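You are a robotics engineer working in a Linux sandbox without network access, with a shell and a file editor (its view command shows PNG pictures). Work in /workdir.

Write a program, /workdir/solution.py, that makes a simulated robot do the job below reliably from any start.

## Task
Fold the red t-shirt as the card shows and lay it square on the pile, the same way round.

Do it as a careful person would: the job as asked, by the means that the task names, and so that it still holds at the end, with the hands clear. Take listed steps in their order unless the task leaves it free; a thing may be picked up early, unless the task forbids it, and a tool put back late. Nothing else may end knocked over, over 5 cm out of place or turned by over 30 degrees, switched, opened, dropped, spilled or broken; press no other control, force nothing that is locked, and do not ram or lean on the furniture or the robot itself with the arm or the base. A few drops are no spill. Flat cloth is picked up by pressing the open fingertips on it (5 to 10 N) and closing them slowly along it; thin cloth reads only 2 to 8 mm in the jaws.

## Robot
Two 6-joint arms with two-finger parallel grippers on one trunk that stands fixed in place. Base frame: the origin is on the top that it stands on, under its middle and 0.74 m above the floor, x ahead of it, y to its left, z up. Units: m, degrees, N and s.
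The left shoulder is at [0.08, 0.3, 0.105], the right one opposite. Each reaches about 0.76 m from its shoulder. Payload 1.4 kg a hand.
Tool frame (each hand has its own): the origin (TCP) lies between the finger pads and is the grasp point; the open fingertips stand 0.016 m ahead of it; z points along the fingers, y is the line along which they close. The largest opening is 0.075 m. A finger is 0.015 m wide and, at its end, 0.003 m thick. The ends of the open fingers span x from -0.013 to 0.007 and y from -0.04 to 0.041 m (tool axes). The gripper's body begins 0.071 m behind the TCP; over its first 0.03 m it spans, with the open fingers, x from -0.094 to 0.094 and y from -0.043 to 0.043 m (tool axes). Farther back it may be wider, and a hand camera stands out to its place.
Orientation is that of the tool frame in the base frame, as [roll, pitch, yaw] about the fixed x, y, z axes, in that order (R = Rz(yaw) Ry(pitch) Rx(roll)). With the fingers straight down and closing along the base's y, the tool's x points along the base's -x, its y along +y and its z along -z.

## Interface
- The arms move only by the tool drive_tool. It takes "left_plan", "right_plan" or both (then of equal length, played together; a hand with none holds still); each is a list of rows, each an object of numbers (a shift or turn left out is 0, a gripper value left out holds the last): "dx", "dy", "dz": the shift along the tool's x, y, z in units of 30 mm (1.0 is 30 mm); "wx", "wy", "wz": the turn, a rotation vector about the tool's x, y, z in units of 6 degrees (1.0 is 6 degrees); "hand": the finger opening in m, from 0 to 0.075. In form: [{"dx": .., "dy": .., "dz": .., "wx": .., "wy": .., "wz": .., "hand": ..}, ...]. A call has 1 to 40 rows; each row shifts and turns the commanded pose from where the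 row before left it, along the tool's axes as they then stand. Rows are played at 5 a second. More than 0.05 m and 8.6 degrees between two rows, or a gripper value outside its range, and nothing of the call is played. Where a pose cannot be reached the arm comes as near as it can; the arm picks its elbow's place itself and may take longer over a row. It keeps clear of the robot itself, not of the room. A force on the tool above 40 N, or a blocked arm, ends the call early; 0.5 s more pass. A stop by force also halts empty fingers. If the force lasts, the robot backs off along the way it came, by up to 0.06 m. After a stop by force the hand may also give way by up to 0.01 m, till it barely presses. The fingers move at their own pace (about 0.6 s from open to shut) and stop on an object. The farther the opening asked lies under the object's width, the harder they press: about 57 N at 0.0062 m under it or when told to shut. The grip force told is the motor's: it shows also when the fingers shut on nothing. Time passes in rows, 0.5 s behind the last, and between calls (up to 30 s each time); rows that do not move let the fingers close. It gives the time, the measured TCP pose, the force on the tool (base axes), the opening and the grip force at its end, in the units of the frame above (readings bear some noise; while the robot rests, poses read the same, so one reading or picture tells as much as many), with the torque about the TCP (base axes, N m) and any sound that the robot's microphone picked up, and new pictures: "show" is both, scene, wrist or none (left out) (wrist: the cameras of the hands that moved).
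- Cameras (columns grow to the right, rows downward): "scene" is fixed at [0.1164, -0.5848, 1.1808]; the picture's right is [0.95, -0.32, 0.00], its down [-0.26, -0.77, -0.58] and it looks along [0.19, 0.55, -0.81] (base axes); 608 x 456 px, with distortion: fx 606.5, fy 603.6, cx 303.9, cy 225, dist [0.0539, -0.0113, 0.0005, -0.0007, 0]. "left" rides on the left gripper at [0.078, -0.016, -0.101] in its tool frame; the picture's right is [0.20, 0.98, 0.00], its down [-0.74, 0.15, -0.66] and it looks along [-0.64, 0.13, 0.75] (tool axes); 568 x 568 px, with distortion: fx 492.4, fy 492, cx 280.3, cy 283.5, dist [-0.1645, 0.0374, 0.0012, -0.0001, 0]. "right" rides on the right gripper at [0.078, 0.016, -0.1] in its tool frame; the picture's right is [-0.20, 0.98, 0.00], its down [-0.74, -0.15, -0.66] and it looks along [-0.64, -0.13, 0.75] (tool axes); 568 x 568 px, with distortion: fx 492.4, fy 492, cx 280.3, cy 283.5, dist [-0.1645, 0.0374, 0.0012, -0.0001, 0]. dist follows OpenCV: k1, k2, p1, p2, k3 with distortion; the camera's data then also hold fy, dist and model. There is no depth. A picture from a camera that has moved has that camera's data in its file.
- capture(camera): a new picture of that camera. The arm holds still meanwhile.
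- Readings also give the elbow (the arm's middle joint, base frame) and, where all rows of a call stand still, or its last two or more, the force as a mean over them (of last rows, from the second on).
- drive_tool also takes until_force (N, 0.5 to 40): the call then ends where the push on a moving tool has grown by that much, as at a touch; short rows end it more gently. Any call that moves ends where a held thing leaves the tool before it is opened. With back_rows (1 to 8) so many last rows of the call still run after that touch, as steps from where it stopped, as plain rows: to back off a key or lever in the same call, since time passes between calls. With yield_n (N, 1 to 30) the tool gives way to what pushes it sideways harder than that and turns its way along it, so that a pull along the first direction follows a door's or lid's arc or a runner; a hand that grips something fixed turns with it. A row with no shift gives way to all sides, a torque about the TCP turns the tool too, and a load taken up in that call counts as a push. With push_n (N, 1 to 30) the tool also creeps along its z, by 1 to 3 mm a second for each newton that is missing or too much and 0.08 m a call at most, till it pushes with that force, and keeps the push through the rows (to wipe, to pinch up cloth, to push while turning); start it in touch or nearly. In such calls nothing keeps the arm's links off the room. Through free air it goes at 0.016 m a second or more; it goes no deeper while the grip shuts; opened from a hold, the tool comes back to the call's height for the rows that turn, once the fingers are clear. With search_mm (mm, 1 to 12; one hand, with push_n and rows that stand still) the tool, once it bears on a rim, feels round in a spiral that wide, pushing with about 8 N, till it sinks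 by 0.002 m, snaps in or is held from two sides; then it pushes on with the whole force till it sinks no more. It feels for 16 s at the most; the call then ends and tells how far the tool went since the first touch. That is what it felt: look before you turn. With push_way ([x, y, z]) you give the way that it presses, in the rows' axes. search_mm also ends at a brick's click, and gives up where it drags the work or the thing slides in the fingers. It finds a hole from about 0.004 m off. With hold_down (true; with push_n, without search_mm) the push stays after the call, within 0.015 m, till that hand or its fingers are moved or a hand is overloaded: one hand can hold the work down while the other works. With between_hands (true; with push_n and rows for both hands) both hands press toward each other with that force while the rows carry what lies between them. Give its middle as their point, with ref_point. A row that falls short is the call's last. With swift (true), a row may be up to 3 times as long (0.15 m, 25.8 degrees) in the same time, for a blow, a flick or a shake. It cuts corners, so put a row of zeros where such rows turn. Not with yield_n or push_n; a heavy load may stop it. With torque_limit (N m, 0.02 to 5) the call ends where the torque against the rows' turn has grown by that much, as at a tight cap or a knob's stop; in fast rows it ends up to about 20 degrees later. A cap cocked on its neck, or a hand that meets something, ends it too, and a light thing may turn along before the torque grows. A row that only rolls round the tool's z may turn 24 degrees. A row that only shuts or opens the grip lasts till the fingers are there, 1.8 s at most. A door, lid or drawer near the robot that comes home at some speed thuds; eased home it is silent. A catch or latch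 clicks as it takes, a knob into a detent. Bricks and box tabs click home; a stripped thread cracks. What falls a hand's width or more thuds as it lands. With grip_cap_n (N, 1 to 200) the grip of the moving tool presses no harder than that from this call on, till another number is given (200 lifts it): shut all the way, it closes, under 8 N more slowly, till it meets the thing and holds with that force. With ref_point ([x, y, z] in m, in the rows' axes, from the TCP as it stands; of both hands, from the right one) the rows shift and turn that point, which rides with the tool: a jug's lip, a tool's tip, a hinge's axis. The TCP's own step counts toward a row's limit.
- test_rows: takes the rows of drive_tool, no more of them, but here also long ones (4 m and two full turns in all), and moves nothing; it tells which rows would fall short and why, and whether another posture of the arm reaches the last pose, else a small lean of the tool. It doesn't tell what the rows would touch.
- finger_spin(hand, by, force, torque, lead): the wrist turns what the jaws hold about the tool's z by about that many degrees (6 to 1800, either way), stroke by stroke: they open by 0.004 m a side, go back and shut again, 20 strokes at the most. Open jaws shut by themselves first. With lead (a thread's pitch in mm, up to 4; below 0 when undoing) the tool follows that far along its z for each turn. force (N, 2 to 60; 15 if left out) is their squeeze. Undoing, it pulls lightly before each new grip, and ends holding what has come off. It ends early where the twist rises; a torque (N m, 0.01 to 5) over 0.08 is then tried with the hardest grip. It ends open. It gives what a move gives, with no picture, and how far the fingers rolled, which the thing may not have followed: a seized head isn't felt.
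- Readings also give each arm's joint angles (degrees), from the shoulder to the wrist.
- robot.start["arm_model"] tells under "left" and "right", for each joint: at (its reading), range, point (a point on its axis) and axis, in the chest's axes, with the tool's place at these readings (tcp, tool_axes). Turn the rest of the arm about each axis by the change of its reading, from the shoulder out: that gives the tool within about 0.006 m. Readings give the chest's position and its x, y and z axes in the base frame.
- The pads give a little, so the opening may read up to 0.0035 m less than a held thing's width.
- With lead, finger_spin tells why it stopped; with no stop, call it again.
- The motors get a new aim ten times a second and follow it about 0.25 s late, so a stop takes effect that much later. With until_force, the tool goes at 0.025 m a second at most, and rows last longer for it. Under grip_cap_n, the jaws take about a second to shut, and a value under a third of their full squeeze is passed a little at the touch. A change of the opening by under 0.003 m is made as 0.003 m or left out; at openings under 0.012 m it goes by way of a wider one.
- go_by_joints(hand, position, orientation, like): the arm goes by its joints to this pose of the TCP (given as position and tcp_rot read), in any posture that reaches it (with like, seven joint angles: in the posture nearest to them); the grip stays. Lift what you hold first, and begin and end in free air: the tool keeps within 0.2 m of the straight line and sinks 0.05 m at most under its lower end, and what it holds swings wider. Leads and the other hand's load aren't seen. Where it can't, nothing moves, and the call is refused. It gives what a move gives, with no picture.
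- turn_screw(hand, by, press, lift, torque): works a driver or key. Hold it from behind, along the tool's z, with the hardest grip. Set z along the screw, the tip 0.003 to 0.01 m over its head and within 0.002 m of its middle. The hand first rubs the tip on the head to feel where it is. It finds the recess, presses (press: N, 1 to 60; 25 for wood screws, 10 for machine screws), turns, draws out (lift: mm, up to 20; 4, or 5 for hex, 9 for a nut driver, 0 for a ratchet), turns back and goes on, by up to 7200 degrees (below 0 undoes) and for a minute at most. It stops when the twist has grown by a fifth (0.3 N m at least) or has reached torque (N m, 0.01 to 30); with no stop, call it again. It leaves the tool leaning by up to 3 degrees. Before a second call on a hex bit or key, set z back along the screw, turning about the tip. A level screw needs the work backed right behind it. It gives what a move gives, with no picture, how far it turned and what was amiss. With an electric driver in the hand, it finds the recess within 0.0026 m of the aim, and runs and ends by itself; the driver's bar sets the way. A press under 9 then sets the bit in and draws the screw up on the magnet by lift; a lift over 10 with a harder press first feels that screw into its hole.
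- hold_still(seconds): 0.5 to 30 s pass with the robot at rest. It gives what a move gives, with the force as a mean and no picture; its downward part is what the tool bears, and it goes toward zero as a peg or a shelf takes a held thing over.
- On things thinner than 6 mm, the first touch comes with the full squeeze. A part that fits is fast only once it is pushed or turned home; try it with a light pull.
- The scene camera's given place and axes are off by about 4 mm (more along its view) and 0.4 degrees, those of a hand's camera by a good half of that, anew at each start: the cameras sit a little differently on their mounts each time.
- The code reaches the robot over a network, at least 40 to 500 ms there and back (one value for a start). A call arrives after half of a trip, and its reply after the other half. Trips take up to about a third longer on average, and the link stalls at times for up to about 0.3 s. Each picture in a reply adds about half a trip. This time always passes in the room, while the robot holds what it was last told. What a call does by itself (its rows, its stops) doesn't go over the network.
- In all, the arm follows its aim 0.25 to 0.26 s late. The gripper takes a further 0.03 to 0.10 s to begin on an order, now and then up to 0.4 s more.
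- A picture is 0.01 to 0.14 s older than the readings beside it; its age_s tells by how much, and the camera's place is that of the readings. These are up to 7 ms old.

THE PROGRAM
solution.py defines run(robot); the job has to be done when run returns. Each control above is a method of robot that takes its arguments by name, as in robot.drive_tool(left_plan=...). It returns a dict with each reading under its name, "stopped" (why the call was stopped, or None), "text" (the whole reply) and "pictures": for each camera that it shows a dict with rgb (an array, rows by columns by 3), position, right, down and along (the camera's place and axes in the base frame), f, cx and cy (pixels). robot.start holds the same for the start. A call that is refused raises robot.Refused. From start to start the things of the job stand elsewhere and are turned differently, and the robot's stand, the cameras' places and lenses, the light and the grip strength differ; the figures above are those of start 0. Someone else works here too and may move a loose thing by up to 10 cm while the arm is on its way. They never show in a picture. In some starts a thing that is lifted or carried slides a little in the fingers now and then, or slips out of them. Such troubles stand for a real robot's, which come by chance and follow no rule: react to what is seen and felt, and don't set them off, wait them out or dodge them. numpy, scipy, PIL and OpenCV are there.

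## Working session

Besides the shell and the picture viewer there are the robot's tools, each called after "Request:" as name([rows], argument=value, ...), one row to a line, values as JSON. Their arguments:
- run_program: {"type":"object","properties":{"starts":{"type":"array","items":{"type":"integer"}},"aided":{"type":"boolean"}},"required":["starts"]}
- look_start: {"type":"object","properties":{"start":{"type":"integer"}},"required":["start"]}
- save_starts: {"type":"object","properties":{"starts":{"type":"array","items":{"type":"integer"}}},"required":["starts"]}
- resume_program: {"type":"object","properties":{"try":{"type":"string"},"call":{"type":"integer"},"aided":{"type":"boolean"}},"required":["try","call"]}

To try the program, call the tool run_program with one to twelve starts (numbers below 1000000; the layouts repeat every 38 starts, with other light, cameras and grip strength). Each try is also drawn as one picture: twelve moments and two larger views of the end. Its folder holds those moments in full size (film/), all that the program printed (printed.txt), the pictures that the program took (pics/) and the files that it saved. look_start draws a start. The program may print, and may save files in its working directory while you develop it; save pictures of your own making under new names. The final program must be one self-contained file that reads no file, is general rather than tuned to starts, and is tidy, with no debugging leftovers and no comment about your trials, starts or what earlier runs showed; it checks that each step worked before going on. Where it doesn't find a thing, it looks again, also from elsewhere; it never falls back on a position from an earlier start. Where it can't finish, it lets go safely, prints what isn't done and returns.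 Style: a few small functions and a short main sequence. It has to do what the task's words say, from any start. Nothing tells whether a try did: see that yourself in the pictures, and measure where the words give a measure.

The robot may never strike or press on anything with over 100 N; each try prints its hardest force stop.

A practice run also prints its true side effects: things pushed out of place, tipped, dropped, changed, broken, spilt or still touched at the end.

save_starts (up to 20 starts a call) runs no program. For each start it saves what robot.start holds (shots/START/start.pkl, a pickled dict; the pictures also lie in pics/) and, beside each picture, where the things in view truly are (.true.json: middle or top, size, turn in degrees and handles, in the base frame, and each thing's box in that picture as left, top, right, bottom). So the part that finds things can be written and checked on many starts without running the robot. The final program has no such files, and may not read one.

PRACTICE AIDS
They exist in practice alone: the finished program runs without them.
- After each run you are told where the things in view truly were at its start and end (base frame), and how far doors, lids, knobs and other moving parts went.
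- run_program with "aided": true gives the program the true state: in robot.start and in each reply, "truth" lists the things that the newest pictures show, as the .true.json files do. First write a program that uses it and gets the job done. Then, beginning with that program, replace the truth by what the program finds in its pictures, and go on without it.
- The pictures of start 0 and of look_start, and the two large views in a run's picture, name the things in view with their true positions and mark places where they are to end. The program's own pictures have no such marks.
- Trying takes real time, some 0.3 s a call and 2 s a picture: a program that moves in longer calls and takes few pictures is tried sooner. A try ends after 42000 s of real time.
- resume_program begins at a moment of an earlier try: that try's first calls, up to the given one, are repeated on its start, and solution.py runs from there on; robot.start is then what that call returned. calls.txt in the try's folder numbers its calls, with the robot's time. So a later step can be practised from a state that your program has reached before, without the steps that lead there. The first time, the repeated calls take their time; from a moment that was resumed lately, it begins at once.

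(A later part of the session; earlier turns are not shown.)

Request:
run_program(starts=[94,79,83,92,104,82,107,86,88,96,87,110], aided=true)

```text
start 94: the program ran to its end; ended at 640 s after 286 calls; force stops 0; side effects: none; picture: runs/023_start94/film.png
truly, at the start (base frame, m): red t-shirt middle [0.259, 0.064, 0.028], its own corners (two of the hem, then the upper outer ends) [[0.298, 0.012, 0.002], [0.328, 0.099, 0.002], [0.319, 0.139, 0.001], [0.245, -0.028, 0.001]], the middle of its top edge [0.191, 0.141, 0.002], 20% lying open; folded blue t-shirt middle [0.54, 0.375, 0.031], turned 49.0 degrees; folded yellow t-shirt middle [0.534, 0.389, 0.01], turned 46.0 degrees; folding card middle [0.31, 0.651, 0.133], turned 46.0 degrees
truly, at the end (base frame, m): red t-shirt middle [0.548, 0.37, 0.056], its own corners (two of the hem, then the upper outer ends) [[0.43, 0.297, 0.01], [0.511, 0.456, 0.043], [0.484, 0.379, 0.05], [0.543, 0.4, 0.047]], the middle of its top edge [0.447, 0.448, 0.042], 31% lying open; folded blue t-shirt middle [0.54, 0.375, 0.031], turned 49.0 degrees; folding card middle [0.31, 0.651, 0.133], turned 46.0 degrees; folded yellow t-shirt middle [0.534, 0.389, 0.01], turned 46.0 degrees
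The shirt is on the pile. Not right: its size differs from the pile's. Not right: its edges are off the pile's.

start 79: the program ran to its end; ended at 401 s after 169 calls; force stops 0; side effects: none; picture: runs/023_start79/film.png
truly, at the start (base frame, m): red t-shirt middle [0.344, 0.15, 0.028], its own corners (two of the hem, then the upper outer ends) [[0.389, 0.102, 0.002], [0.409, 0.192, 0.002], [0.397, 0.231, 0.001], [0.34, 0.057, 0.001]], the middle of its top edge [0.269, 0.219, 0.002], 21% lying open; folded blue t-shirt middle [0.57, 0.436, 0.031], turned 29.0 degrees; folded yellow t-shirt middle [0.573, 0.448, 0.01], turned 26.0 degrees; folding card middle [0.28, 0.578, 0.133], turned 37.0 degrees
truly, at the end (base frame, m): red t-shirt middle [0.26, 0.101, 0.01], its own corners (two of the hem, then the upper outer ends) [[0.206, -0.103, 0.005], [0.177, -0.093, 0.004], [0.347, 0.179, 0.015], [0.276, 0.149, 0.02]], the middle of its top edge [0.324, 0.286, 0.002], 51% lying open; folding card middle [0.28, 0.578, 0.133], turned 37.0 degrees; folded blue t-shirt middle [0.57, 0.436, 0.031], turned 29.0 degrees; folded yellow t-shirt middle [0.573, 0.448, 0.01], turned 26.0 degrees
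#167 ['press_on', 'pinch'] left hand out of reach, approached as far as the arm can: row 1 (row 1: the arm would meet the other arm; short by 0.004 m and 4.0 degrees)
Putting the shirt down: a pose was out of reach
Not done: the shirt is not folded and on the pile

start 83: the program ran to its end; ended at 384 s after 172 calls; force stops 0; side effects: none; picture: runs/023_start83/film.png
truly, at the start (base frame, m): red t-shirt middle [0.363, 0.13, 0.028], its own corners (two of the hem, then the upper outer ends) [[0.384, 0.068, 0.002], [0.44, 0.14, 0.002], [0.446, 0.181, 0.001], [0.319, 0.048, 0.001]], the middle of its top edge [0.325, 0.225, 0.002], 21% lying open; folded blue t-shirt middle [0.622, 0.33, 0.031], turned 41.0 degrees; folded yellow t-shirt middle [0.624, 0.346, 0.01], turned 39.0 degrees; folding card middle [0.316, 0.602, 0.133], turned 64.0 degrees
truly, at the end (base frame, m): red t-shirt middle [0.256, 0.109, 0.008], its own corners (two of the hem, then the upper outer ends) [[0.215, -0.11, 0.012], [0.147, -0.079, 0.006], [0.352, 0.189, 0.008], [0.288, 0.188, 0.033]], the middle of its top edge [0.336, 0.29, 0.002], 52% lying open; folding card middle [0.316, 0.602, 0.133], turned 64.0 degrees; folded blue t-shirt middle [0.622, 0.33, 0.031], turned 41.0 degrees; folded yellow t-shirt middle [0.624, 0.346, 0.01], turned 39.0 degrees
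#170 ['press_on', 'pinch'] left hand out of reach, approached as far as the arm can: row 1 (row 1: the arm would meet the other arm; short by 0.004 m and 4.0 degrees)
Putting the shirt down: a pose was out of reach
Not done: the shirt is not folded and on the pile

start 92: the program ran to its end; ended at 326 s after 140 calls; force stops 0; side effects: none; picture: runs/023_start92/film.png
truly, at the start (base frame, m): red t-shirt middle [0.309, 0.195, 0.028], its own corners (two of the hem, then the upper outer ends) [[0.361, 0.155, 0.002], [0.366, 0.247, 0.002], [0.347, 0.284, 0.001], [0.321, 0.102, 0.001]], the middle of its top edge [0.223, 0.25, 0.002], 21% lying open; folded blue t-shirt middle [0.448, 0.417, 0.031], turned 45.0 degrees; folded yellow t-shirt middle [0.446, 0.431, 0.01], turned 42.0 degrees; folding card middle [0.297, 0.652, 0.133], turned 40.0 degrees
truly, at the end (base frame, m): red t-shirt middle [0.282, 0.146, 0.006], its own corners (two of the hem, then the upper outer ends) [[0.428, -0.045, 0.002], [0.447, 0.228, 0.002], [0.262, 0.403, 0.007], [0.149, -0.073, 0.005]], the middle of its top edge [0.278, 0.156, 0.006], 69% lying open; folded blue t-shirt middle [0.448, 0.417, 0.031], turned 45.0 degrees; folded yellow t-shirt middle [0.446, 0.431, 0.01], turned 42.0 degrees; folding card middle [0.297, 0.652, 0.133], turned 40.0 degrees
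Putting the shirt down: the shirt's edge is not where it should be
Not done: the shirt is not folded and on the pile

start 104: the program ran to its end; ended at 160 s after 81 calls; force stops 0; side effects: none; picture: runs/023_start104/film.png
truly, at the start (base frame, m): red t-shirt middle [0.227, 0.023, 0.028], its own corners (two of the hem, then the upper outer ends) [[0.252, -0.038, 0.002], [0.303, 0.038, 0.002], [0.305, 0.079, 0.001], [0.189, -0.063, 0.001]], the middle of its top edge [0.182, 0.114, 0.002], 21% lying open; folded blue t-shirt middle [0.393, 0.276, 0.031], turned 68.0 degrees; folded yellow t-shirt middle [0.386, 0.288, 0.01], turned 65.0 degrees; folding card middle [0.314, 0.612, 0.133], turned 47.0 degrees
truly, at the end (base frame, m): red t-shirt middle [0.241, 0.092, 0.008], its own corners (two of the hem, then the upper outer ends) [[0.332, -0.139, 0.002], [0.462, 0.14, 0.002], [0.288, 0.322, 0.051], [0.097, -0.093, 0.001]], the middle of its top edge [0.28, 0.09, 0.002], 66% lying open; folded blue t-shirt middle [0.388, 0.281, 0.031], turned 66.0 degrees; folded yellow t-shirt middle [0.38, 0.291, 0.01], turned 63.0 degrees; folding card middle [0.314, 0.612, 0.133], turned 47.0 degrees
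#79 ['carry', 'hang_and_lay'] right hand out of reach, approached as far as the arm can: row 19 (row 19: the arm would meet the robot's body; short by 0.006 m and 2.0 degrees)
Putting the shirt down: a pose was out of reach
Not done: the shirt is not folded and on the pile

start 82: the program ran to its end; ended at 403 s after 146 calls; force stops 0; side effects: none; picture: runs/023_start82/film.png
truly, at the start (base frame, m): red t-shirt middle [0.206, 0.139, 0.028], its own corners (two of the hem, then the upper outer ends) [[0.246, 0.087, 0.002], [0.274, 0.175, 0.002], [0.265, 0.215, 0.001], [0.193, 0.046, 0.001]], the middle of its top edge [0.137, 0.214, 0.002], 21% lying open; folded blue t-shirt middle [0.472, 0.217, 0.031], turned 26.0 degrees; folded yellow t-shirt middle [0.474, 0.228, 0.01], turned 23.0 degrees; folding card middle [0.322, 0.592, 0.133], turned 30.0 degrees
truly, at the end (base frame, m): red t-shirt middle [0.231, 0.071, 0.006], its own corners (two of the hem, then the upper outer ends) [[0.035, -0.125, 0.009], [0.302, -0.113, 0.004], [0.403, 0.152, 0.027], [0.309, 0.001, 0.007]], the middle of its top edge [0.288, 0.249, 0.014], 57% lying open; folded blue t-shirt middle [0.472, 0.217, 0.031], turned 26.0 degrees; folding card middle [0.322, 0.592, 0.133], turned 30.0 degrees; folded yellow t-shirt middle [0.474, 0.228, 0.01], turned 23.0 degrees
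#144 ['let_go', 'hang_and_lay'] left hand out of reach, approached as far as the arm can: row 1 (row 1: the arm can't take that pose from this posture; short by 0.0 m and 3.0 degrees
Putting the shirt down: a pose was out of reach
Not done: the shirt is not folded and on the pile

start 107: the program ran to its end; ended at 632 s after 247 calls; force stops 0; side effects: none; picture: runs/023_start107/film.png
truly, at the start (base frame, m): red t-shirt middle [0.298, 0.071, 0.028], its own corners (two of the hem, then the upper outer ends) [[0.33, 0.015, 0.002], [0.371, 0.097, 0.002], [0.368, 0.138, 0.001], [0.272, -0.018, 0.001]], the middle of its top edge [0.241, 0.156, 0.002], 20% lying open; folded blue t-shirt middle [0.48, 0.239, 0.031], turned 32.0 degrees; folded yellow t-shirt middle [0.484, 0.254, 0.01], turned 29.0 degrees; folding card middle [0.353, 0.582, 0.133], turned 40.0 degrees
truly, at the end (base frame, m): red t-shirt middle [0.256, 0.052, 0.008], its own corners (two of the hem, then the upper outer ends) [[0.249, -0.165, 0.002], [0.134, -0.114, 0.007], [0.321, 0.148, 0.028], [0.426, 0.033, 0.001]], the middle of its top edge [0.308, 0.235, 0.002], 73% lying open; folded blue t-shirt middle [0.483, 0.245, 0.031], turned 31.0 degrees; folded yellow t-shirt middle [0.484, 0.257, 0.01], turned 28.0 degrees; folding card middle [0.353, 0.582, 0.133], turned 40.0 degrees
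Looking again: the fingers shut on no cloth
Looking again: the fingers shut on no cloth
Looking again: the fingers shut on no cloth
Looking again: the fingers shut on no cloth
Looking again: the fingers shut on no cloth
Putting the shirt down: the collar would not come to the middle
Not done: the shirt is not folded and on the pile

start 86: the program ran to its end; ended at 180 s after 81 calls; force stops 0; side effects: ts tee is still touched; picture: runs/023_start86/film.png
truly, at the start (base frame, m): red t-shirt middle [0.264, 0.09, 0.028], its own corners (two of the hem, then the upper outer ends) [[0.312, 0.046, 0.002], [0.325, 0.137, 0.002], [0.31, 0.175, 0.001], [0.267, -0.003, 0.001]], the middle of its top edge [0.183, 0.153, 0.002], 20% lying open; folded blue t-shirt middle [0.469, 0.252, 0.031], turned 51.0 degrees; folded yellow t-shirt middle [0.462, 0.265, 0.01], turned 48.0 degrees; folding card middle [0.348, 0.63, 0.133], turned 39.0 degrees
truly, at the end (base frame, m): red t-shirt middle [0.155, 0.24, 0.016], its own corners (two of the hem, then the upper outer ends) [[0.31, 0.209, 0.008], [0.187, 0.358, 0.01], [0.104, 0.458, 0.02], [0.175, 0.007, 0.009]], the middle of its top edge [0.237, 0.251, 0.002], 37% lying open; folded blue t-shirt middle [0.469, 0.252, 0.031], turned 51.0 degrees; folded yellow t-shirt middle [0.462, 0.265, 0.01], turned 48.0 degrees; folding card middle [0.327, 0.651, 0.133], turned 32.0 degrees
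#79 ['carry', 'hang_and_lay'] the left forearm leant on something, up to 38 N stopped in row 20 (left hand): the arm was blocked (forearm on something outside); the commanded pose is now the measured one
Putting the shirt down: stopped in row 20 (left hand): the arm was blocked (forearm on something outside); the commanded pose is now the measured one
Not done: the shirt is not folded and on the pile

start 88: the program ran to its end; ended at 270 s after 121 calls; force stops 0; side effects: none; picture: runs/023_start88/film.png
truly, at the start (base frame, m): red t-shirt middle [0.183, 0.076, 0.028], its own corners (two of the hem, then the upper outer ends) [[0.213, 0.018, 0.002], [0.258, 0.098, 0.002], [0.257, 0.139, 0.001], [0.153, -0.012, 0.001]], the middle of its top edge [0.13, 0.163, 0.002], 20% lying open; folded blue t-shirt middle [0.501, 0.257, 0.031], turned 67.0 degrees; folded yellow t-shirt middle [0.494, 0.268, 0.01], turned 65.0 degrees; folding card middle [0.271, 0.511, 0.133], turned 36.0 degrees
truly, at the end (base frame, m): red t-shirt middle [0.263, 0.069, 0.008], its own corners (two of the hem, then the upper outer ends) [[0.158, -0.073, 0.018], [0.241, -0.185, 0.002], [0.397, 0.087, 0.001], [0.282, 0.176, 0.009]], the middle of its top edge [0.356, 0.241, 0.015], 70% lying open; folding card middle [0.271, 0.511, 0.133], turned 36.0 degrees; folded blue t-shirt middle [0.501, 0.257, 0.031], turned 67.0 degrees; folded yellow t-shirt middle [0.494, 0.268, 0.01], turned 65.0 degrees
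#119 ['let_go', 'hang_and_lay'] right hand out of reach, approached as far as the arm can: row 1 (row 1: the arm can't take that pose from this posture; short by 0.0 m and 3.0 degree
Putting the shirt down: a pose was out of reach
Not done: the shirt is not folded and on the pile

start 96: the program ran to its end; ended at 638 s after 253 calls; force stops 0; side effects: none; picture: runs/023_start96/film.png
truly, at the start (base frame, m): red t-shirt middle [0.283, 0.213, 0.028], its own corners (two of the hem, then the upper outer ends) [[0.323, 0.161, 0.002], [0.353, 0.248, 0.002], [0.345, 0.288, 0.001], [0.269, 0.121, 0.001]], the middle of its top edge [0.216, 0.29, 0.002], 20% lying open; folded blue t-shirt middle [0.558, 0.541, 0.031], turned 72.0 degrees; folded yellow t-shirt middle [0.553, 0.554, 0.01], turned 70.0 degrees; folding card middle [0.28, 0.715, 0.133], turned 49.0 degrees
truly, at the end (base frame, m): red t-shirt middle [0.499, 0.313, 0.012], its own corners (two of the hem, then the upper outer ends) [[0.394, 0.246, 0.01], [0.45, 0.39, 0.002], [0.421, 0.298, 0.007], [0.497, 0.332, 0.005]], the middle of its top edge [0.37, 0.342, 0.002], 31% lying open; folding card middle [0.28, 0.715, 0.133], turned 49.0 degrees; folded blue t-shirt middle [0.558, 0.541, 0.031], turned 72.0 degrees
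Putting the shirt down: the folded shirt would not slide into place
Not done: the shirt is not folded and on the pile

start 87: the program ran to its end; ended at 557 s after 250 calls; force stops 0; side effects: none; picture: runs/023_start87/film.png
truly, at the start (base frame, m): red t-shirt middle [0.224, -0.164, 0.028], its own corners (two of the hem, then the upper outer ends) [[0.159, -0.154, 0.002], [0.198, -0.237, 0.002], [0.232, -0.26, 0.001], [0.17, -0.088, 0.001]], the middle of its top edge [0.325, -0.172, 0.002], 20% lying open; wash basket middle [0.545, 0.37, 0.043], turned -88.0 degrees; folding card middle [0.471, -0.475, 0.133], turned -93.0 degrees; folded blue t-shirt middle [0.189, -0.544, 0.031], turned -115.0 degrees; folded yellow t-shirt middle [0.193, -0.55, 0.01], turned -118.0 degrees
truly, at the end (base frame, m): red t-shirt middle [0.28, -0.031, 0.006], its own corners (two of the hem, then the upper outer ends) [[0.14, 0.127, 0.006], [0.263, 0.222, 0.002], [0.424, -0.03, 0.001], [0.331, -0.153, 0.01]], the middle of its top edge [0.362, -0.205, 0.002], 72% lying open; folded blue t-shirt middle [0.182, -0.546, 0.031], turned -117.0 degrees; folding card middle [0.415, -0.525, 0.133], turned -87.0 degrees; folded yellow t-shirt middle [0.186, -0.552, 0.01], turned -120.0 degrees; wash basket middle [0.545, 0.37, 0.043], turned -88.0 degrees
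Putting the shirt down: the collar would not come to the middle
Not done: the shirt is not folded and on the pile

start 110: the program ran to its end; ended at 662 s after 262 calls; force stops 0; side effects: none; picture: runs/023_start110/film.png
truly, at the start (base frame, m): red t-shirt middle [0.214, -0.082, 0.028], its own corners (two of the hem, then the upper outer ends) [[0.158, -0.047, 0.002], [0.161, -0.139, 0.002], [0.182, -0.174, 0.001], [0.195, 0.009, 0.001]], the middle of its top edge [0.304, -0.131, 0.002], 21% lying open; folding card middle [0.529, -0.455, 0.133], turned -98.0 degrees; wash basket middle [0.545, 0.42, 0.043], turned -88.0 degrees; folded blue t-shirt middle [0.165, -0.505, 0.031], turned -55.0 degrees; folded yellow t-shirt middle [0.176, -0.508, 0.01], turned -58.0 degrees
truly, at the end (base frame, m): red t-shirt middle [0.295, -0.04, 0.006], its own corners (two of the hem, then the upper outer ends) [[0.15, 0.124, 0.006], [0.284, 0.205, 0.002], [0.451, -0.043, 0.007], [0.34, -0.152, 0.008]], the middle of its top edge [0.373, -0.217, 0.002], 72% lying open; folded blue t-shirt middle [0.165, -0.505, 0.031], turned -55.0 degrees; folded yellow t-shirt middle [0.176, -0.508, 0.01], turned -58.0 degrees; folding card middle [0.529, -0.455, 0.133], turned -98.0 degrees; wash basket middle [0.548, 0.426, 0.043], turned -88.0 degrees
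Looking again: the fingers shut on no cloth
Putting the shirt down: the collar would not come to the middle
Not done: the shirt is not folded and on the pile
```

```bash
cd /workdir/runs; grep -v "tour<" 023_start94/notes.txt | cut -c1-190 | sed 's/, /,/g' | head -150
```

```text
#1 park<explore<run t=2 real=2 rows=5 l[239,300,202] e[-2,0,2] F[1,1,2] o0.0751 r[241,-300,202] e[0,0,2] F[1,1,4] o0.0751
    fit<pile_frame [0.541,0.379,141.228] 0.216
    fit<pile_frame [0.541,0.379,141.068] 0.216
    strip_place<explore 23.932 [0.4,0.3,60.0]
    strip_place<explore 68.084 [0.31,-0.21,-67.5]
    fit<spread_out [0.353,0.081,153.645] 0.612
    path pinch [0,1,0,1,1,0,0,0,0,1,1,0] spins [-15,180] cpu 40 rss 476
#52 press_on<pinch<hang_and_lay t=125 real=6 rows=10S l[322,142,87] e[0,2,-3] F[-3,3,-2] o0.0450 r[281,-33,88] e[1,1,-2] F[-1,-3,-1] o0.0450
    strayed<press_on 0.008999999612569809
#53 press_on<pinch<hang_and_lay t=127 real=42 rows=5 l[320,139,3] e[-1,-1,3] F[1,1,13] o0.0448 r[280,-33,0] e[-1,1,0] F[-1,1,10] o0.0450
#54 pinch<hang_and_lay<lay_by_corners t=133 real=329 rows=3 l[320,137,19] e[-2,-3,-1] F[0,0,-2] o0.0034 r[281,-34,19] e[0,0,-1] F[1,0,-2] o0.0034
#55 carry<hang_and_lay<lay_by_corners t=136 real=135 rows=11 l[517,148,395] e[0,-1,-5] F[0,1,-2] o0.0034 r[471,-24,394] e[1,0,-6] F[0,2,1] o0.0032
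#56 tighten<hang_and_lay<lay_by_corners t=137 real=40 rows=1 l[519,154,397] e[1,-1,-3] F[0,0,0] o0.0034 r[470,-31,391] e[2,0,-9] F[4,4,5] o0.0032
#57 tighten<hang_and_lay<lay_by_corners t=138 real=36 rows=1 l[521,161,397] e[1,-1,-3] F[-1,0,0] o0.0034 r[467,-39,395] e[0,-1,-5] F[2,3,4] o0.0032
#58 tighten<hang_and_lay<lay_by_corners t=139 real=35 rows=1 l[523,168,398] e[1,-1,-2] F[-1,-1,-2] o0.0034 r[465,-45,394] e[0,1,-6] F[2,4,3] o0.0032
#59 tighten<hang_and_lay<lay_by_corners t=140 real=35 rows=1 l[524,174,398] e[0,-3,-2] F[-3,-1,-1] o0.0034 r[462,-52,394] e[0,1,-6] F[1,1,0] o0.0032
#60 tighten<hang_and_lay<lay_by_corners t=140 real=32 rows=1 l[525,180,398] e[-1,-4,-2] F[-1,-1,1] o0.0034 r[461,-57,394] e[1,3,-6] F[2,4,3] o0.0032
#61 tighten<hang_and_lay<lay_by_corners t=141 real=34 rows=1 l[528,186,397] e[0,-5,-3] F[0,-2,0] o0.0034 r[459,-64,394] e[1,4,-6] F[2,3,3] o0.0032
#62 tighten<hang_and_lay<lay_by_corners t=142 real=33 rows=1 l[529,191,397] e[-1,-8,-3] F[-3,-3,-2] o0.0034 r[457,-68,394] e[0,6,-6] F[3,5,4] o0.0032
#63 tighten<hang_and_lay<lay_by_corners t=143 real=33 rows=1 l[529,196,397] e[-3,-10,-3] F[-4,-2,-4] o0.0034 r[456,-74,396] e[1,8,-4] F[2,5,4] o0.0032
#64 tighten<hang_and_lay<lay_by_corners t=144 real=37 rows=1 l[529,199,397] e[-5,-14,-3] F[-6,-4,-6] o0.0034 r[454,-77,394] e[2,12,-6] F[2,4,3] o0.0032
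    tighten<hang_and_lay 0.286
#65 carry<hang_and_lay<lay_by_corners t=145 real=33 rows=1 l[528,194,393] e[-2,-5,-7] F[4,-1,4] o0.0034 r[457,-70,392] e[1,5,-8] F[-3,-2,-7] o0.0032
#66 carry<hang_and_lay<lay_by_corners t=147 real=80 rows=7 l[528,194,262] e[-2,-5,-3] F[-3,0,0] o0.0034 r[458,-69,261] e[1,6,-4] F[0,1,0] o0.0032
#67 carry<hang_and_lay<lay_by_corners t=151 real=148 rows=18S l[209,282,8] e[-3,-2,1] F[-1,-2,2] o0.0034 r[149,17,10] e[11,7,3] F[2,4,2] o0.0032
#68 let_go<hang_and_lay<lay_by_corners t=158 real=226 rows=7S l[193,291,104] e[-1,1,0] F[-1,0,-2] o0.0205 r[121,15,104] e[1,0,0] F[0,-1,-2] o0.0202
#69 park<let_go<hang_and_lay t=161 real=6 rows=10S l[246,303,202] e[-2,1,1] F[1,2,0] o0.0749 r[251,-297,207] e[0,0,1] F[1,1,3] o0.0749
    fit<spread_out [0.122,0.146,-20.311] 0.418
    path pinch [9,4,0,1,1,0,0,0,0,1,2,0] spins [-15,180] cpu 45 rss 476
#78 press_on<pinch<hang_and_lay t=183 real=5 rows=12S l[181,309,89] e[0,1,-1] F[2,0,2] o0.0448 r[274,19,90] e[0,-1,0] F[0,-1,0] o0.0448
    strayed<press_on 0.0010000000474974513
#79 press_on<pinch<hang_and_lay t=185 real=15 rows=5 l[179,308,1] e[-2,1,1] F[1,4,13] o0.0446 r[274,21,-1] e[0,1,-1] F[0,2,11] o0.0448
#80 pinch<hang_and_lay<lay_by_corners t=191 real=128 rows=3 l[181,309,20] e[0,1,0] F[1,-2,0] o0.0043 r[276,18,18] e[1,-2,-2] F[0,-2,-2] o0.0056
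#81 carry<hang_and_lay<lay_by_corners t=194 real=69 rows=14 l[533,208,395] e[0,0,-5] F[-5,1,-5] o0.0041 r[456,-84,392] e[1,0,-8] F[-3,-2,-5] o0.0052
#82 tighten<hang_and_lay<lay_by_corners t=195 real=14 rows=1 l[536,216,394] e[2,1,-6] F[-4,-2,-6] o0.0041 r[453,-91,392] e[1,0,-8] F[2,2,3] o0.0052
#83 tighten<hang_and_lay<lay_by_corners t=196 real=13 rows=1 l[537,223,395] e[1,0,-5] F[-3,0,-5] o0.0041 r[450,-98,396] e[-1,0,-4] F[2,3,3] o0.0052
#84 tighten<hang_and_lay<lay_by_corners t=197 real=12 rows=1 l[540,230,395] e[2,1,-5] F[-3,-1,-5] o0.0041 r[448,-107,395] e[-1,-1,-5] F[2,2,4] o0.0052
#85 tighten<hang_and_lay<lay_by_corners t=198 real=14 rows=1 l[542,238,395] e[1,1,-5] F[-3,0,-4] o0.0041 r[445,-115,394] e[-1,-2,-6] F[2,4,5] o0.0052
#86 tighten<hang_and_lay<lay_by_corners t=199 real=12 rows=1 l[544,245,395] e[2,0,-5] F[-5,-2,-7] o0.0041 r[442,-121,395] e[-2,-1,-6] F[-1,2,1] o0.0052
#87 tighten<hang_and_lay<lay_by_corners t=200 real=12 rows=1 l[545,252,396] e[1,0,-4] F[-6,-2,-7] o0.0041 r[441,-129,394] e[-2,-2,-6] F[1,3,2] o0.0052
#88 tighten<hang_and_lay<lay_by_corners t=200 real=12 rows=1 l[548,259,395] e[2,0,-5] F[-3,-2,-4] o0.0041 r[439,-135,394] e[-1,-1,-6] F[2,3,2] o0.0052
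#89 tighten<hang_and_lay<lay_by_corners t=201 real=12 rows=1 l[548,266,396] e[0,0,-4] F[-5,-2,-6] o0.0041 r[437,-143,393] e[-2,-1,-7] F[2,2,3] o0.0052
#90 tighten<hang_and_lay<lay_by_corners t=202 real=13 rows=1 l[550,272,396] e[0,-1,-4] F[-4,-2,-5] o0.0041 r[436,-149,394] e[-1,0,-6] F[0,1,0] o0.0052
#91 tighten<hang_and_lay<lay_by_corners t=203 real=14 rows=1 l[552,278,396] e[0,-3,-4] F[-4,-3,-6] o0.0041 r[434,-155,396] e[-1,1,-4] F[1,2,2] o0.0052
#92 tighten<hang_and_lay<lay_by_corners t=204 real=17 rows=1 l[555,283,391] e[1,-5,-9] F[5,-1,6] o0.0041 r[432,-161,394] e[-1,2,-6] F[-1,1,-4] o0.0052
#93 tighten<hang_and_lay<lay_by_corners t=205 real=15 rows=1 l[553,288,395] e[-3,-7,-5] F[-3,-3,-4] o0.0041 r[431,-166,397] e[0,5,-3] F[2,3,2] o0.0052
#94 tighten<hang_and_lay<lay_by_corners t=205 real=15 rows=1 l[553,292,396] e[-4,-10,-4] F[1,-2,2] o0.0041 r[430,-172,398] e[1,6,-2] F[2,3,3] o0.0052
#95 tighten<hang_and_lay<lay_by_corners t=206 real=13 rows=1 l[554,297,397] e[-5,-12,-3] F[-6,-5,-5] o0.0041 r[427,-177,399] e[0,8,-1] F[2,4,1] o0.0052
#96 tighten<hang_and_lay<lay_by_corners t=207 real=15 rows=1 l[556,299,397] e[-6,-17,-3] F[-1,-4,-1] o0.0041 r[426,-182,399] e[1,11,-1] F[2,4,2] o0.0052
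    tighten<hang_and_lay 0.498
#97 carry<hang_and_lay<lay_by_corners t=208 real=19 rows=2 l[555,296,398] e[-3,-6,-2] F[2,0,5] o0.0041 r[433,-169,395] e[4,8,-5] F[2,0,1] o0.0052
#98 carry<hang_and_lay<lay_by_corners t=210 real=38 rows=7 l[556,296,262] e[-2,-6,-3] F[-2,-2,0] o0.0041 r[431,-172,267] e[2,5,2] F[2,2,2] o0.0050
#99 carry<hang_and_lay<lay_by_corners t=214 real=75 rows=18 l[236,383,9] e[-3,-4,2] F[0,0,1] o0.0041 r[115,-82,8] e[5,10,1] F[2,1,0] o0.0049
#100 let_go<hang_and_lay<lay_by_corners t=216 real=27 rows=6 l[219,393,106] e[-2,1,2] F[0,-2,-3] o0.0202 r[95,-88,104] e[3,-1,-1] F[-1,-1,-3] o0.0200
#101 park<let_go<hang_and_lay t=219 real=4 rows=10S l[248,301,203] e[-1,0,2] F[1,0,0] o0.0751 r[251,-298,206] e[0,-1,0] F[0,1,-2] o0.0751
    fit<spread_out [0.378,0.081,172.077] 0.327
    path pinch [0,1,0,1,1,0,0,0,0,1,1,0] spins [210,195] cpu 49 rss 476
#112 press_on<pinch<hang_and_lay t=246 real=4 rows=10S l[204,375,89] e[0,2,-1] F[1,0,0] o0.0450 r[340,-60,89] e[0,-1,-1] F[0,0,-1] o0.0450
    strayed<press_on 0.0
#113 press_on<pinch<hang_and_lay t=248 real=10 rows=5 l[203,372,2] e[-1,-1,2] F[-2,0,14] o0.0450 r[339,-58,-1] e[0,1,-1] F[1,1,9] o0.0448
#114 pinch<hang_and_lay<lay_by_corners t=251 real=44 rows=3 l[202,371,20] e[-2,-2,0] F[0,-1,-1] o0.0031 r[342,-59,19] e[2,0,-1] F[2,3,-2] o0.0032
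#115 carry<hang_and_lay<lay_by_corners t=254 real=65 rows=14 l[551,279,393] e[-1,-1,-7] F[-4,1,-6] o0.0029 r[437,-153,391] e[3,3,-9] F[-3,-1,-6] o0.0032
#116 tighten<hang_and_lay<lay_by_corners t=255 real=14 rows=1 l[555,282,392] e[1,-3,-8] F[-4,-1,-4] o0.0029 r[438,-157,392] e[5,4,-8] F[2,3,2] o0.0032
#117 tighten<hang_and_lay<lay_by_corners t=256 real=13 rows=1 l[556,290,393] e[1,-2,-7] F[-2,0,-3] o0.0029 r[432,-165,396] e[1,3,-4] F[2,3,4] o0.0032
#118 tighten<hang_and_lay<lay_by_corners t=257 real=12 rows=1 l[558,294,393] e[1,-6,-7] F[-5,-1,-6] o0.0029 r[430,-170,394] e[0,6,-6] F[0,2,-1] o0.0032
#119 tighten<hang_and_lay<lay_by_corners t=258 real=16 rows=1 l[561,298,393] e[2,-9,-7] F[-5,-2,-6] o0.0029 r[429,-174,395] e[1,9,-5] F[2,4,4] o0.0032
#120 tighten<hang_and_lay<lay_by_corners t=258 real=13 rows=1 l[564,301,394] e[3,-13,-6] F[-4,-2,-4] o0.0029 r[428,-178,396] e[2,12,-4] F[2,5,2] o0.0032
#121 tighten<hang_and_lay<lay_by_corners t=259 real=13 rows=1 l[565,304,393] e[2,-18,-7] F[-3,-4,-3] o0.0029 r[426,-181,394] e[2,16,-6] F[1,4,0] o0.0032
    tighten<hang_and_lay 0.504
#122 carry<hang_and_lay<lay_by_corners t=260 real=11 rows=1 l[562,298,389] e[3,-7,-11] F[3,-1,5] o0.0029 r[431,-172,393] e[3,9,-7] F[-1,-2,-5] o0.0032
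#123 carry<hang_and_lay<lay_by_corners t=262 real=29 rows=7 l[558,297,261] e[-1,-7,-4] F[-1,-1,1] o0.0029 r[430,-173,265] e[2,8,0] F[1,2,2] o0.0032
#124 carry<hang_and_lay<lay_by_corners t=267 real=74 rows=18 l[243,386,8] e[3,-4,1] F[-1,-1,2] o0.0029 r[117,-85,4] e[8,10,-3] F[2,4,2] o0.0031
#125 let_go<hang_and_lay<lay_by_corners t=269 real=18 rows=6 l[222,395,105] e[0,0,1] F[0,0,-2] o0.0200 r[91,-90,104] e[-1,1,-1] F[-1,-2,-2] o0.0202
#126 park<let_go<hang_and_lay t=271 real=2 rows=8S l[247,302,202] e[-1,0,1] F[0,-1,-2] o0.0751 r[251,-297,207] e[0,0,0] F[1,2,-3] o0.0749
    fit<spread_out [0.444,0.061,168.142] 0.053
    path pinch [0,1,0,1,1,1,0,0,1,0,1,2,0] spins [15,195] cpu 55 rss 476
#137 press_on<pinch<hang_and_lay t=300 real=5 rows=9S l[461,192,88] e[1,1,-2] F[-6,2,-2] o0.0360 r[407,-64,86] e[1,0,-4] F[-2,-3,-2] o0.0358
    strayed<press_on 0.0020000000949949026
#138 press_on<pinch<hang_and_lay t=302 real=9 rows=5 l[460,192,0] e[-1,2,0] F[1,0,9] o0.0360 r[408,-65,0] e[2,-1,0] F[2,3,11] o0.0356
#139 pinch<hang_and_lay<lay_by_hem t=303 real=27 rows=3 l[460,192,15] e[-1,1,-5] F[0,0,-1] o0.0023 r[406,-66,12] e[-1,-2,-8] F[-3,-1,-2] o0.0029
#140 carry<hang_and_lay<lay_by_hem t=307 real=55 rows=14 l[428,291,473] e[3,-2,-5] F[0,-1,-4] o0.0022 r[559,68,468] e[4,0,-10] F[-5,-4,-5] o0.0027
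#141 tighten<hang_and_lay<lay_by_hem t=308 real=9 rows=1 l[424,295,473] e[3,-3,-5] F[3,-2,6] o0.0022 r[560,66,470] e[1,5,-8] F[0,1,0] o0.0027
#142 tighten<hang_and_lay<lay_by_hem t=309 real=7 rows=1 l[417,298,472] e[0,-6,-6] F[2,-3,3] o0.0022 r[561,62,472] e[-1,7,-6] F[-2,0,-1] o0.0027
#143 tighten<hang_and_lay<lay_by_hem t=310 real=7 rows=1 l[417,302,473] e[2,-9,-5] F[3,-3,2] o0.0022 r[561,60,471] e[-5,12,-7] F[0,3,0] o0.0027
    tighten<hang_and_lay 0.282
#144 carry<hang_and_lay<lay_by_hem t=310 real=9 rows=1S l[420,298,476] e[0,-3,-2] F[-1,-3,-7] o0.0022 r[562,65,469] e[2,6,-9] F[-1,0,-1] o0.0027
#145 carry<hang_and_lay<lay_by_hem t=312 real=15 rows=4 l[425,299,399] e[5,-3,-4] F[0,-1,2] o0.0022 r[560,62,399] e[0,3,-4] F[3,2,3] o0.0027
#146 carry<hang_and_lay<lay_by_hem t=318 real=61 rows=26S l[87,105,9] e[3,-2,2] F[1,-3,2] o0.0022 r[229,-127,9] e[5,8,2] F[1,0,3] o0.0025
#147 let_go<hang_and_lay<lay_by_hem t=320 real=15 rows=6 l[69,98,106] e[1,0,1] F[1,0,-3] o0.0202 r[209,-145,99] e[1,-1,-5] F[-1,-1,-2] o0.0196
#148 park<let_go<hang_and_lay t=323 real=2 rows=10S l[248,303,203] e[0,1,2] F[0,-2,-3] o0.0749 r[252,-296,206] e[0,1,-1] F[1,-1,0] o0.0745
    fit<flat_frames [0.124,-0.027,31.513] 0.081
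    fit<flat_frames [0.501,0.156,20.913] 0.235
    path pinch [0,1,0,1,1,0,0,0,0,1,1,0] spins [0,195] cpu 57 rss 476
#159 press_on<pinch<hang_and_lay t=347 real=3 rows=9S l[492,74,86] e[-1,2,-4] F[-4,2,-3] o0.0358 r[182,-100,85] e[3,-1,-5] F[2,1,2] o0.0356
    strayed<press_on 0.017000000923871994
#160 press_on<pinch<hang_and_lay t=348 real=7 rows=5 l[492,74,1] e[0,2,1] F[1,0,11] o0.0358 r[182,-99,2] e[3,1,2] F[0,-3,14] o0.0355
#161 pinch<hang_and_lay<lay_over t=350 real=22 rows=3 l[490,74,18] e[-2,2,-2] F[-5,3,-2] o0.0034 r[183,-98,19] e[4,1,-1] F[0,0,-2] o0.0022
#162 carry<hang_and_lay<lay_over t=354 real=40 rows=12 l[626,112,354] e[0,0,-6] F[-6,2,-5] o0.0034 r[452,-197,354] e[4,1,-6] F[-3,0,-3] o0.0022
#163 tighten<hang_and_lay<lay_over t=354 real=13 rows=1 l[629,117,351] e[0,0,-9] F[-4,1,-3] o0.0034 r[448,-200,355] e[4,3,-5] F[3,2,3] o0.0022
#164 tighten<hang_and_lay<lay_over t=355 real=10 rows=1 l[631,120,350] e[-2,-4,-10] F[-4,0,-4] o0.0034 r[445,-204,359] e[5,5,-1] F[1,2,0] o0.0022
#165 tighten<hang_and_lay<lay_over t=356 real=10 rows=1 l[634,121,353] e[-3,-10,-6] F[-7,-1,-6] o0.0034 r[444,-208,357] e[7,8,-3] F[2,2,2] o0.0022
    tighten<hang_and_lay 0.38
#166 carry<hang_and_lay<lay_over t=357 real=15 rows=3 l[630,120,354] e[-2,-1,-6] F[-5,-1,-5] o0.0034 r[444,-205,358] e[2,1,-2] F[3,2,4] o0.0022
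#167 carry<hang_and_lay<lay_over t=359 real=13 rows=3 l[630,119,310] e[-2,-2,-5] F[1,0,0] o0.0034 r[446,-206,308] e[3,0,-7] F[1,1,2] o0.0022
#168 carry<hang_and_lay<lay_over t=363 real=54 rows=20 l[302,310,8] e[0,-1,1] F[1,0,2] o0.0034 r[120,-11,7] e[6,5,0] F[-1,-4,2] o0.0022
#169 let_go<hang_and_lay<lay_over t=365 real=23 rows=6 l[285,321,105] e[-1,1,1] F[-1,-2,-2] o0.0203 r[102,-6,102] e[4,1,-3] F[0,-1,-2] o0.0202
#170 park<let_go<hang_and_lay t=368 real=2 rows=8S l[247,303,204] e[-1,1,2] F[0,0,1] o0.0749 r[253,-295,205] e[1,2,-1] F[1,2,1] o0.0751
    shows_print<turn_flat_shirt False 0
    fit<half_frames [0.392,0.314,58.093] 0.309
    fit<half_frames [0.396,0.324,58.373] 0.068
    fit<half_frames [0.4,0.298,58.093] 0.045
    half_frames<fold_sides side 1 off 0.016
    path pinch [0,0,0,1,1,0,0,0,0,1,2,0] spins [15,180] cpu 59 rss 476
#179 press_on<pinch<hang_and_lay t=386 real=2 rows=7S l[454,209,88] e[-1,3,-2] F[-4,1,-2] o0.0358 r[225,-86,86] e[3,0,-4] F[-1,-2,-2] o0.0360
    strayed<press_on 0.009999999776482582
#180 press_on<pinch<hang_and_lay t=388 real=8 rows=5 l[454,209,1] e[0,2,1] F[2,0,9] o0.0358 r[224,-85,1] e[2,1,1] F[1,-1,13] o0.0358
#181 pinch<hang_and_lay<lay_over t=394 real=80 rows=3 l[451,209,14] e[-4,2,-6] F[0,-1,-2] o0.0038 r[227,-81,19] e[5,4,-1] F[3,3,-1] o0.0032
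#182 carry<hang_and_lay<lay_over t=397 real=36 rows=12 l[630,116,353] e[0,-3,-7] F[-7,2,-6] o0.0038 r[447,-205,353] e[3,0,-7] F[2,1,3] o0.0032
#183 tighten<hang_and_lay<lay_over t=398 real=7 rows=1 l[633,118,355] e[-1,-5,-5] F[-1,-1,0] o0.0038 r[447,-208,351] e[6,1,-9] F[5,2,4] o0.0032
#184 tighten<hang_and_lay<lay_over t=399 real=9 rows=1 l[635,118,354] e[-2,-12,-6] F[-6,-1,-5] o0.0038 r[439,-212,355] e[2,4,-5] F[2,1,-1] o0.0032
    tighten<hang_and_lay 0.384
#185 carry<hang_and_lay<lay_over t=400 real=11 rows=2 l[632,120,353] e[-1,-3,-7] F[6,-4,4] o0.0038 r[445,-208,356] e[3,0,-4] F[-1,-1,-1] o0.0032
#186 carry<hang_and_lay<lay_over t=401 real=12 rows=3 l[632,120,307] e[-1,-2,-8] F[-5,0,-4] o0.0038 r[446,-207,308] e[4,2,-7] F[3,2,3] o0.0032
#187 carry<hang_and_lay<lay_over t=406 real=46 rows=20 l[303,311,7] e[-1,-1,0] F[1,-2,0] o0.0038 r[120,-12,7] e[8,6,0] F[0,-3,1] o0.0031
#188 let_go<hang_and_lay<lay_over t=408 real=16 rows=6 l[286,324,105] e[-1,2,0] F[-1,-1,-3] o0.0196 r[100,-9,103] e[4,0,-1] F[-1,0,-2] o0.0202
#189 park<let_go<hang_and_lay t=410 real=2 rows=8S l[248,302,203] e[-1,0,2] F[0,2,-3] o0.0745 r[253,-295,207] e[1,2,1] F[1,-1,1] o0.0751
    fit<half_frames [0.394,0.298,56.779] 0.248
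    fit<half_frames [0.397,0.306,56.899] 0.035
    fit<half_frames [0.397,0.281,59.299] 0.06
    half_frames<fold_sides side 1 off 0.013
    path pinch [0,0,0,0,0,0,0,0,0,0] spins [195,180] cpu 60 rss 476
#198 press_on<pinch<fold_over t=429 real=3 rows=9S l[500,58,90] e[-1,2,0] F[-6,2,-2] o0.0356 r[267,-123,86] e[2,1,-4] F[0,-1,-1] o0.0360
    strayed<press_on 0.0
#199 press_on<pinch<fold_over t=431 real=8 rows=5 l[502,60,0] e[2,5,1] F[-2,2,7] o0.0356 r[267,-123,1] e[2,1,1] F[2,1,10] o0.0360
#200 pinch<fold_over<fold_second_side t=433 real=23 rows=3 l[501,59,19] e[1,4,-1] F[-9,3,-1] o0.0027 r[266,-121,18] e[2,3,-2] F[2,2,0] o0.0029
#201 carry<fold_over<fold_second_side t=435 real=34 rows=9 l[396,126,98] e[1,2,-1] F[4,-2,1] o0.0027 r[245,-110,13] e[2,0,-3] F[1,0,-1] o0.0029
#202 carry<fold_over<fold_second_side t=438 real=37 rows=9 l[303,187,12] e[3,2,4] F[1,0,1] o0.0025 r[235,-101,6] e[3,1,-2] F[0,-5,1] o0.0025
#203 let_go<fold_over<fold_second_side t=440 real=25 rows=6 l[278,202,97] e[-1,2,-4] F[-3,1,-2] o0.0194 r[212,-87,98] e[3,1,-2] F[0,-1,-3] o0.0196
#204 park<let_go<fold_over t=442 real=2 rows=6S l[248,302,203] e[-1,0,2] F[0,1,-3] o0.0751 r[253,-296,206] e[1,1,0] F[0,2,0] o0.0749
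    fit<fold_hem [0.161,-0.07,57.379] 0.191
    path pinch [0,19,0,0,0,0,2,2,2,0] spins [165,165] cpu 62 rss 476
#213 press_on<pinch<fold_over t=461 real=3 rows=10S l[118,-22,86] e[0,2,-4] F[0,4,-1] o0.0360 r[215,-99,85] e[1,-1,-5] F[0,-2,0] o0.0358
    strayed<press_on 0.0
#214 press_on<pinch<fold_over t=463 real=11 rows=5S l[119,-24,3] e[2,-1,3] F[-1,-3,12] o0.0358 r[219,-95,3] e[4,2,3] F[0,-1,12] o0.0358
#215 pinch<fold_over<fold_hem t=470 real=88 rows=3 l[120,-20,17] e[3,4,-3] F[0,0,-2] o0.0032 r[218,-94,22] e[3,3,2] F[0,0,-2] o0.0025
#216 carry<fold_over<fold_hem t=473 real=31 rows=12 l[219,133,157] e[1,1,1] F[0,-1,-1] o0.0032 r[322,62,155] e[4,-1,-5] F[-3,-3,-3] o0.0025
#217 carry<fold_over<fold_hem t=476 real=37 rows=11 l[313,281,19] e[1,2,-1] F[-2,-1,1] o0.0032 r[418,211,20] e[4,-2,0] F[-2,-3,1] o0.0023
#218 let_go<fold_over<fold_hem t=482 real=83 rows=6 l[322,296,117] e[0,3,0] F[0,-1,-2] o0.0203 r[431,228,115] e[7,0,-2] F[3,4,0] o0.0203
#219 park<let_go<fold_over t=486 real=6 rows=14S l[248,302,202] e[0,0,1] F[1,0,1] o0.0745 r[252,-296,205] e[1,1,-2] F[0,-1,-1] o0.0751
    flip_places<fold_and_stack [0.295,0.1,160.0] [0.375,0.1,0.0]
```

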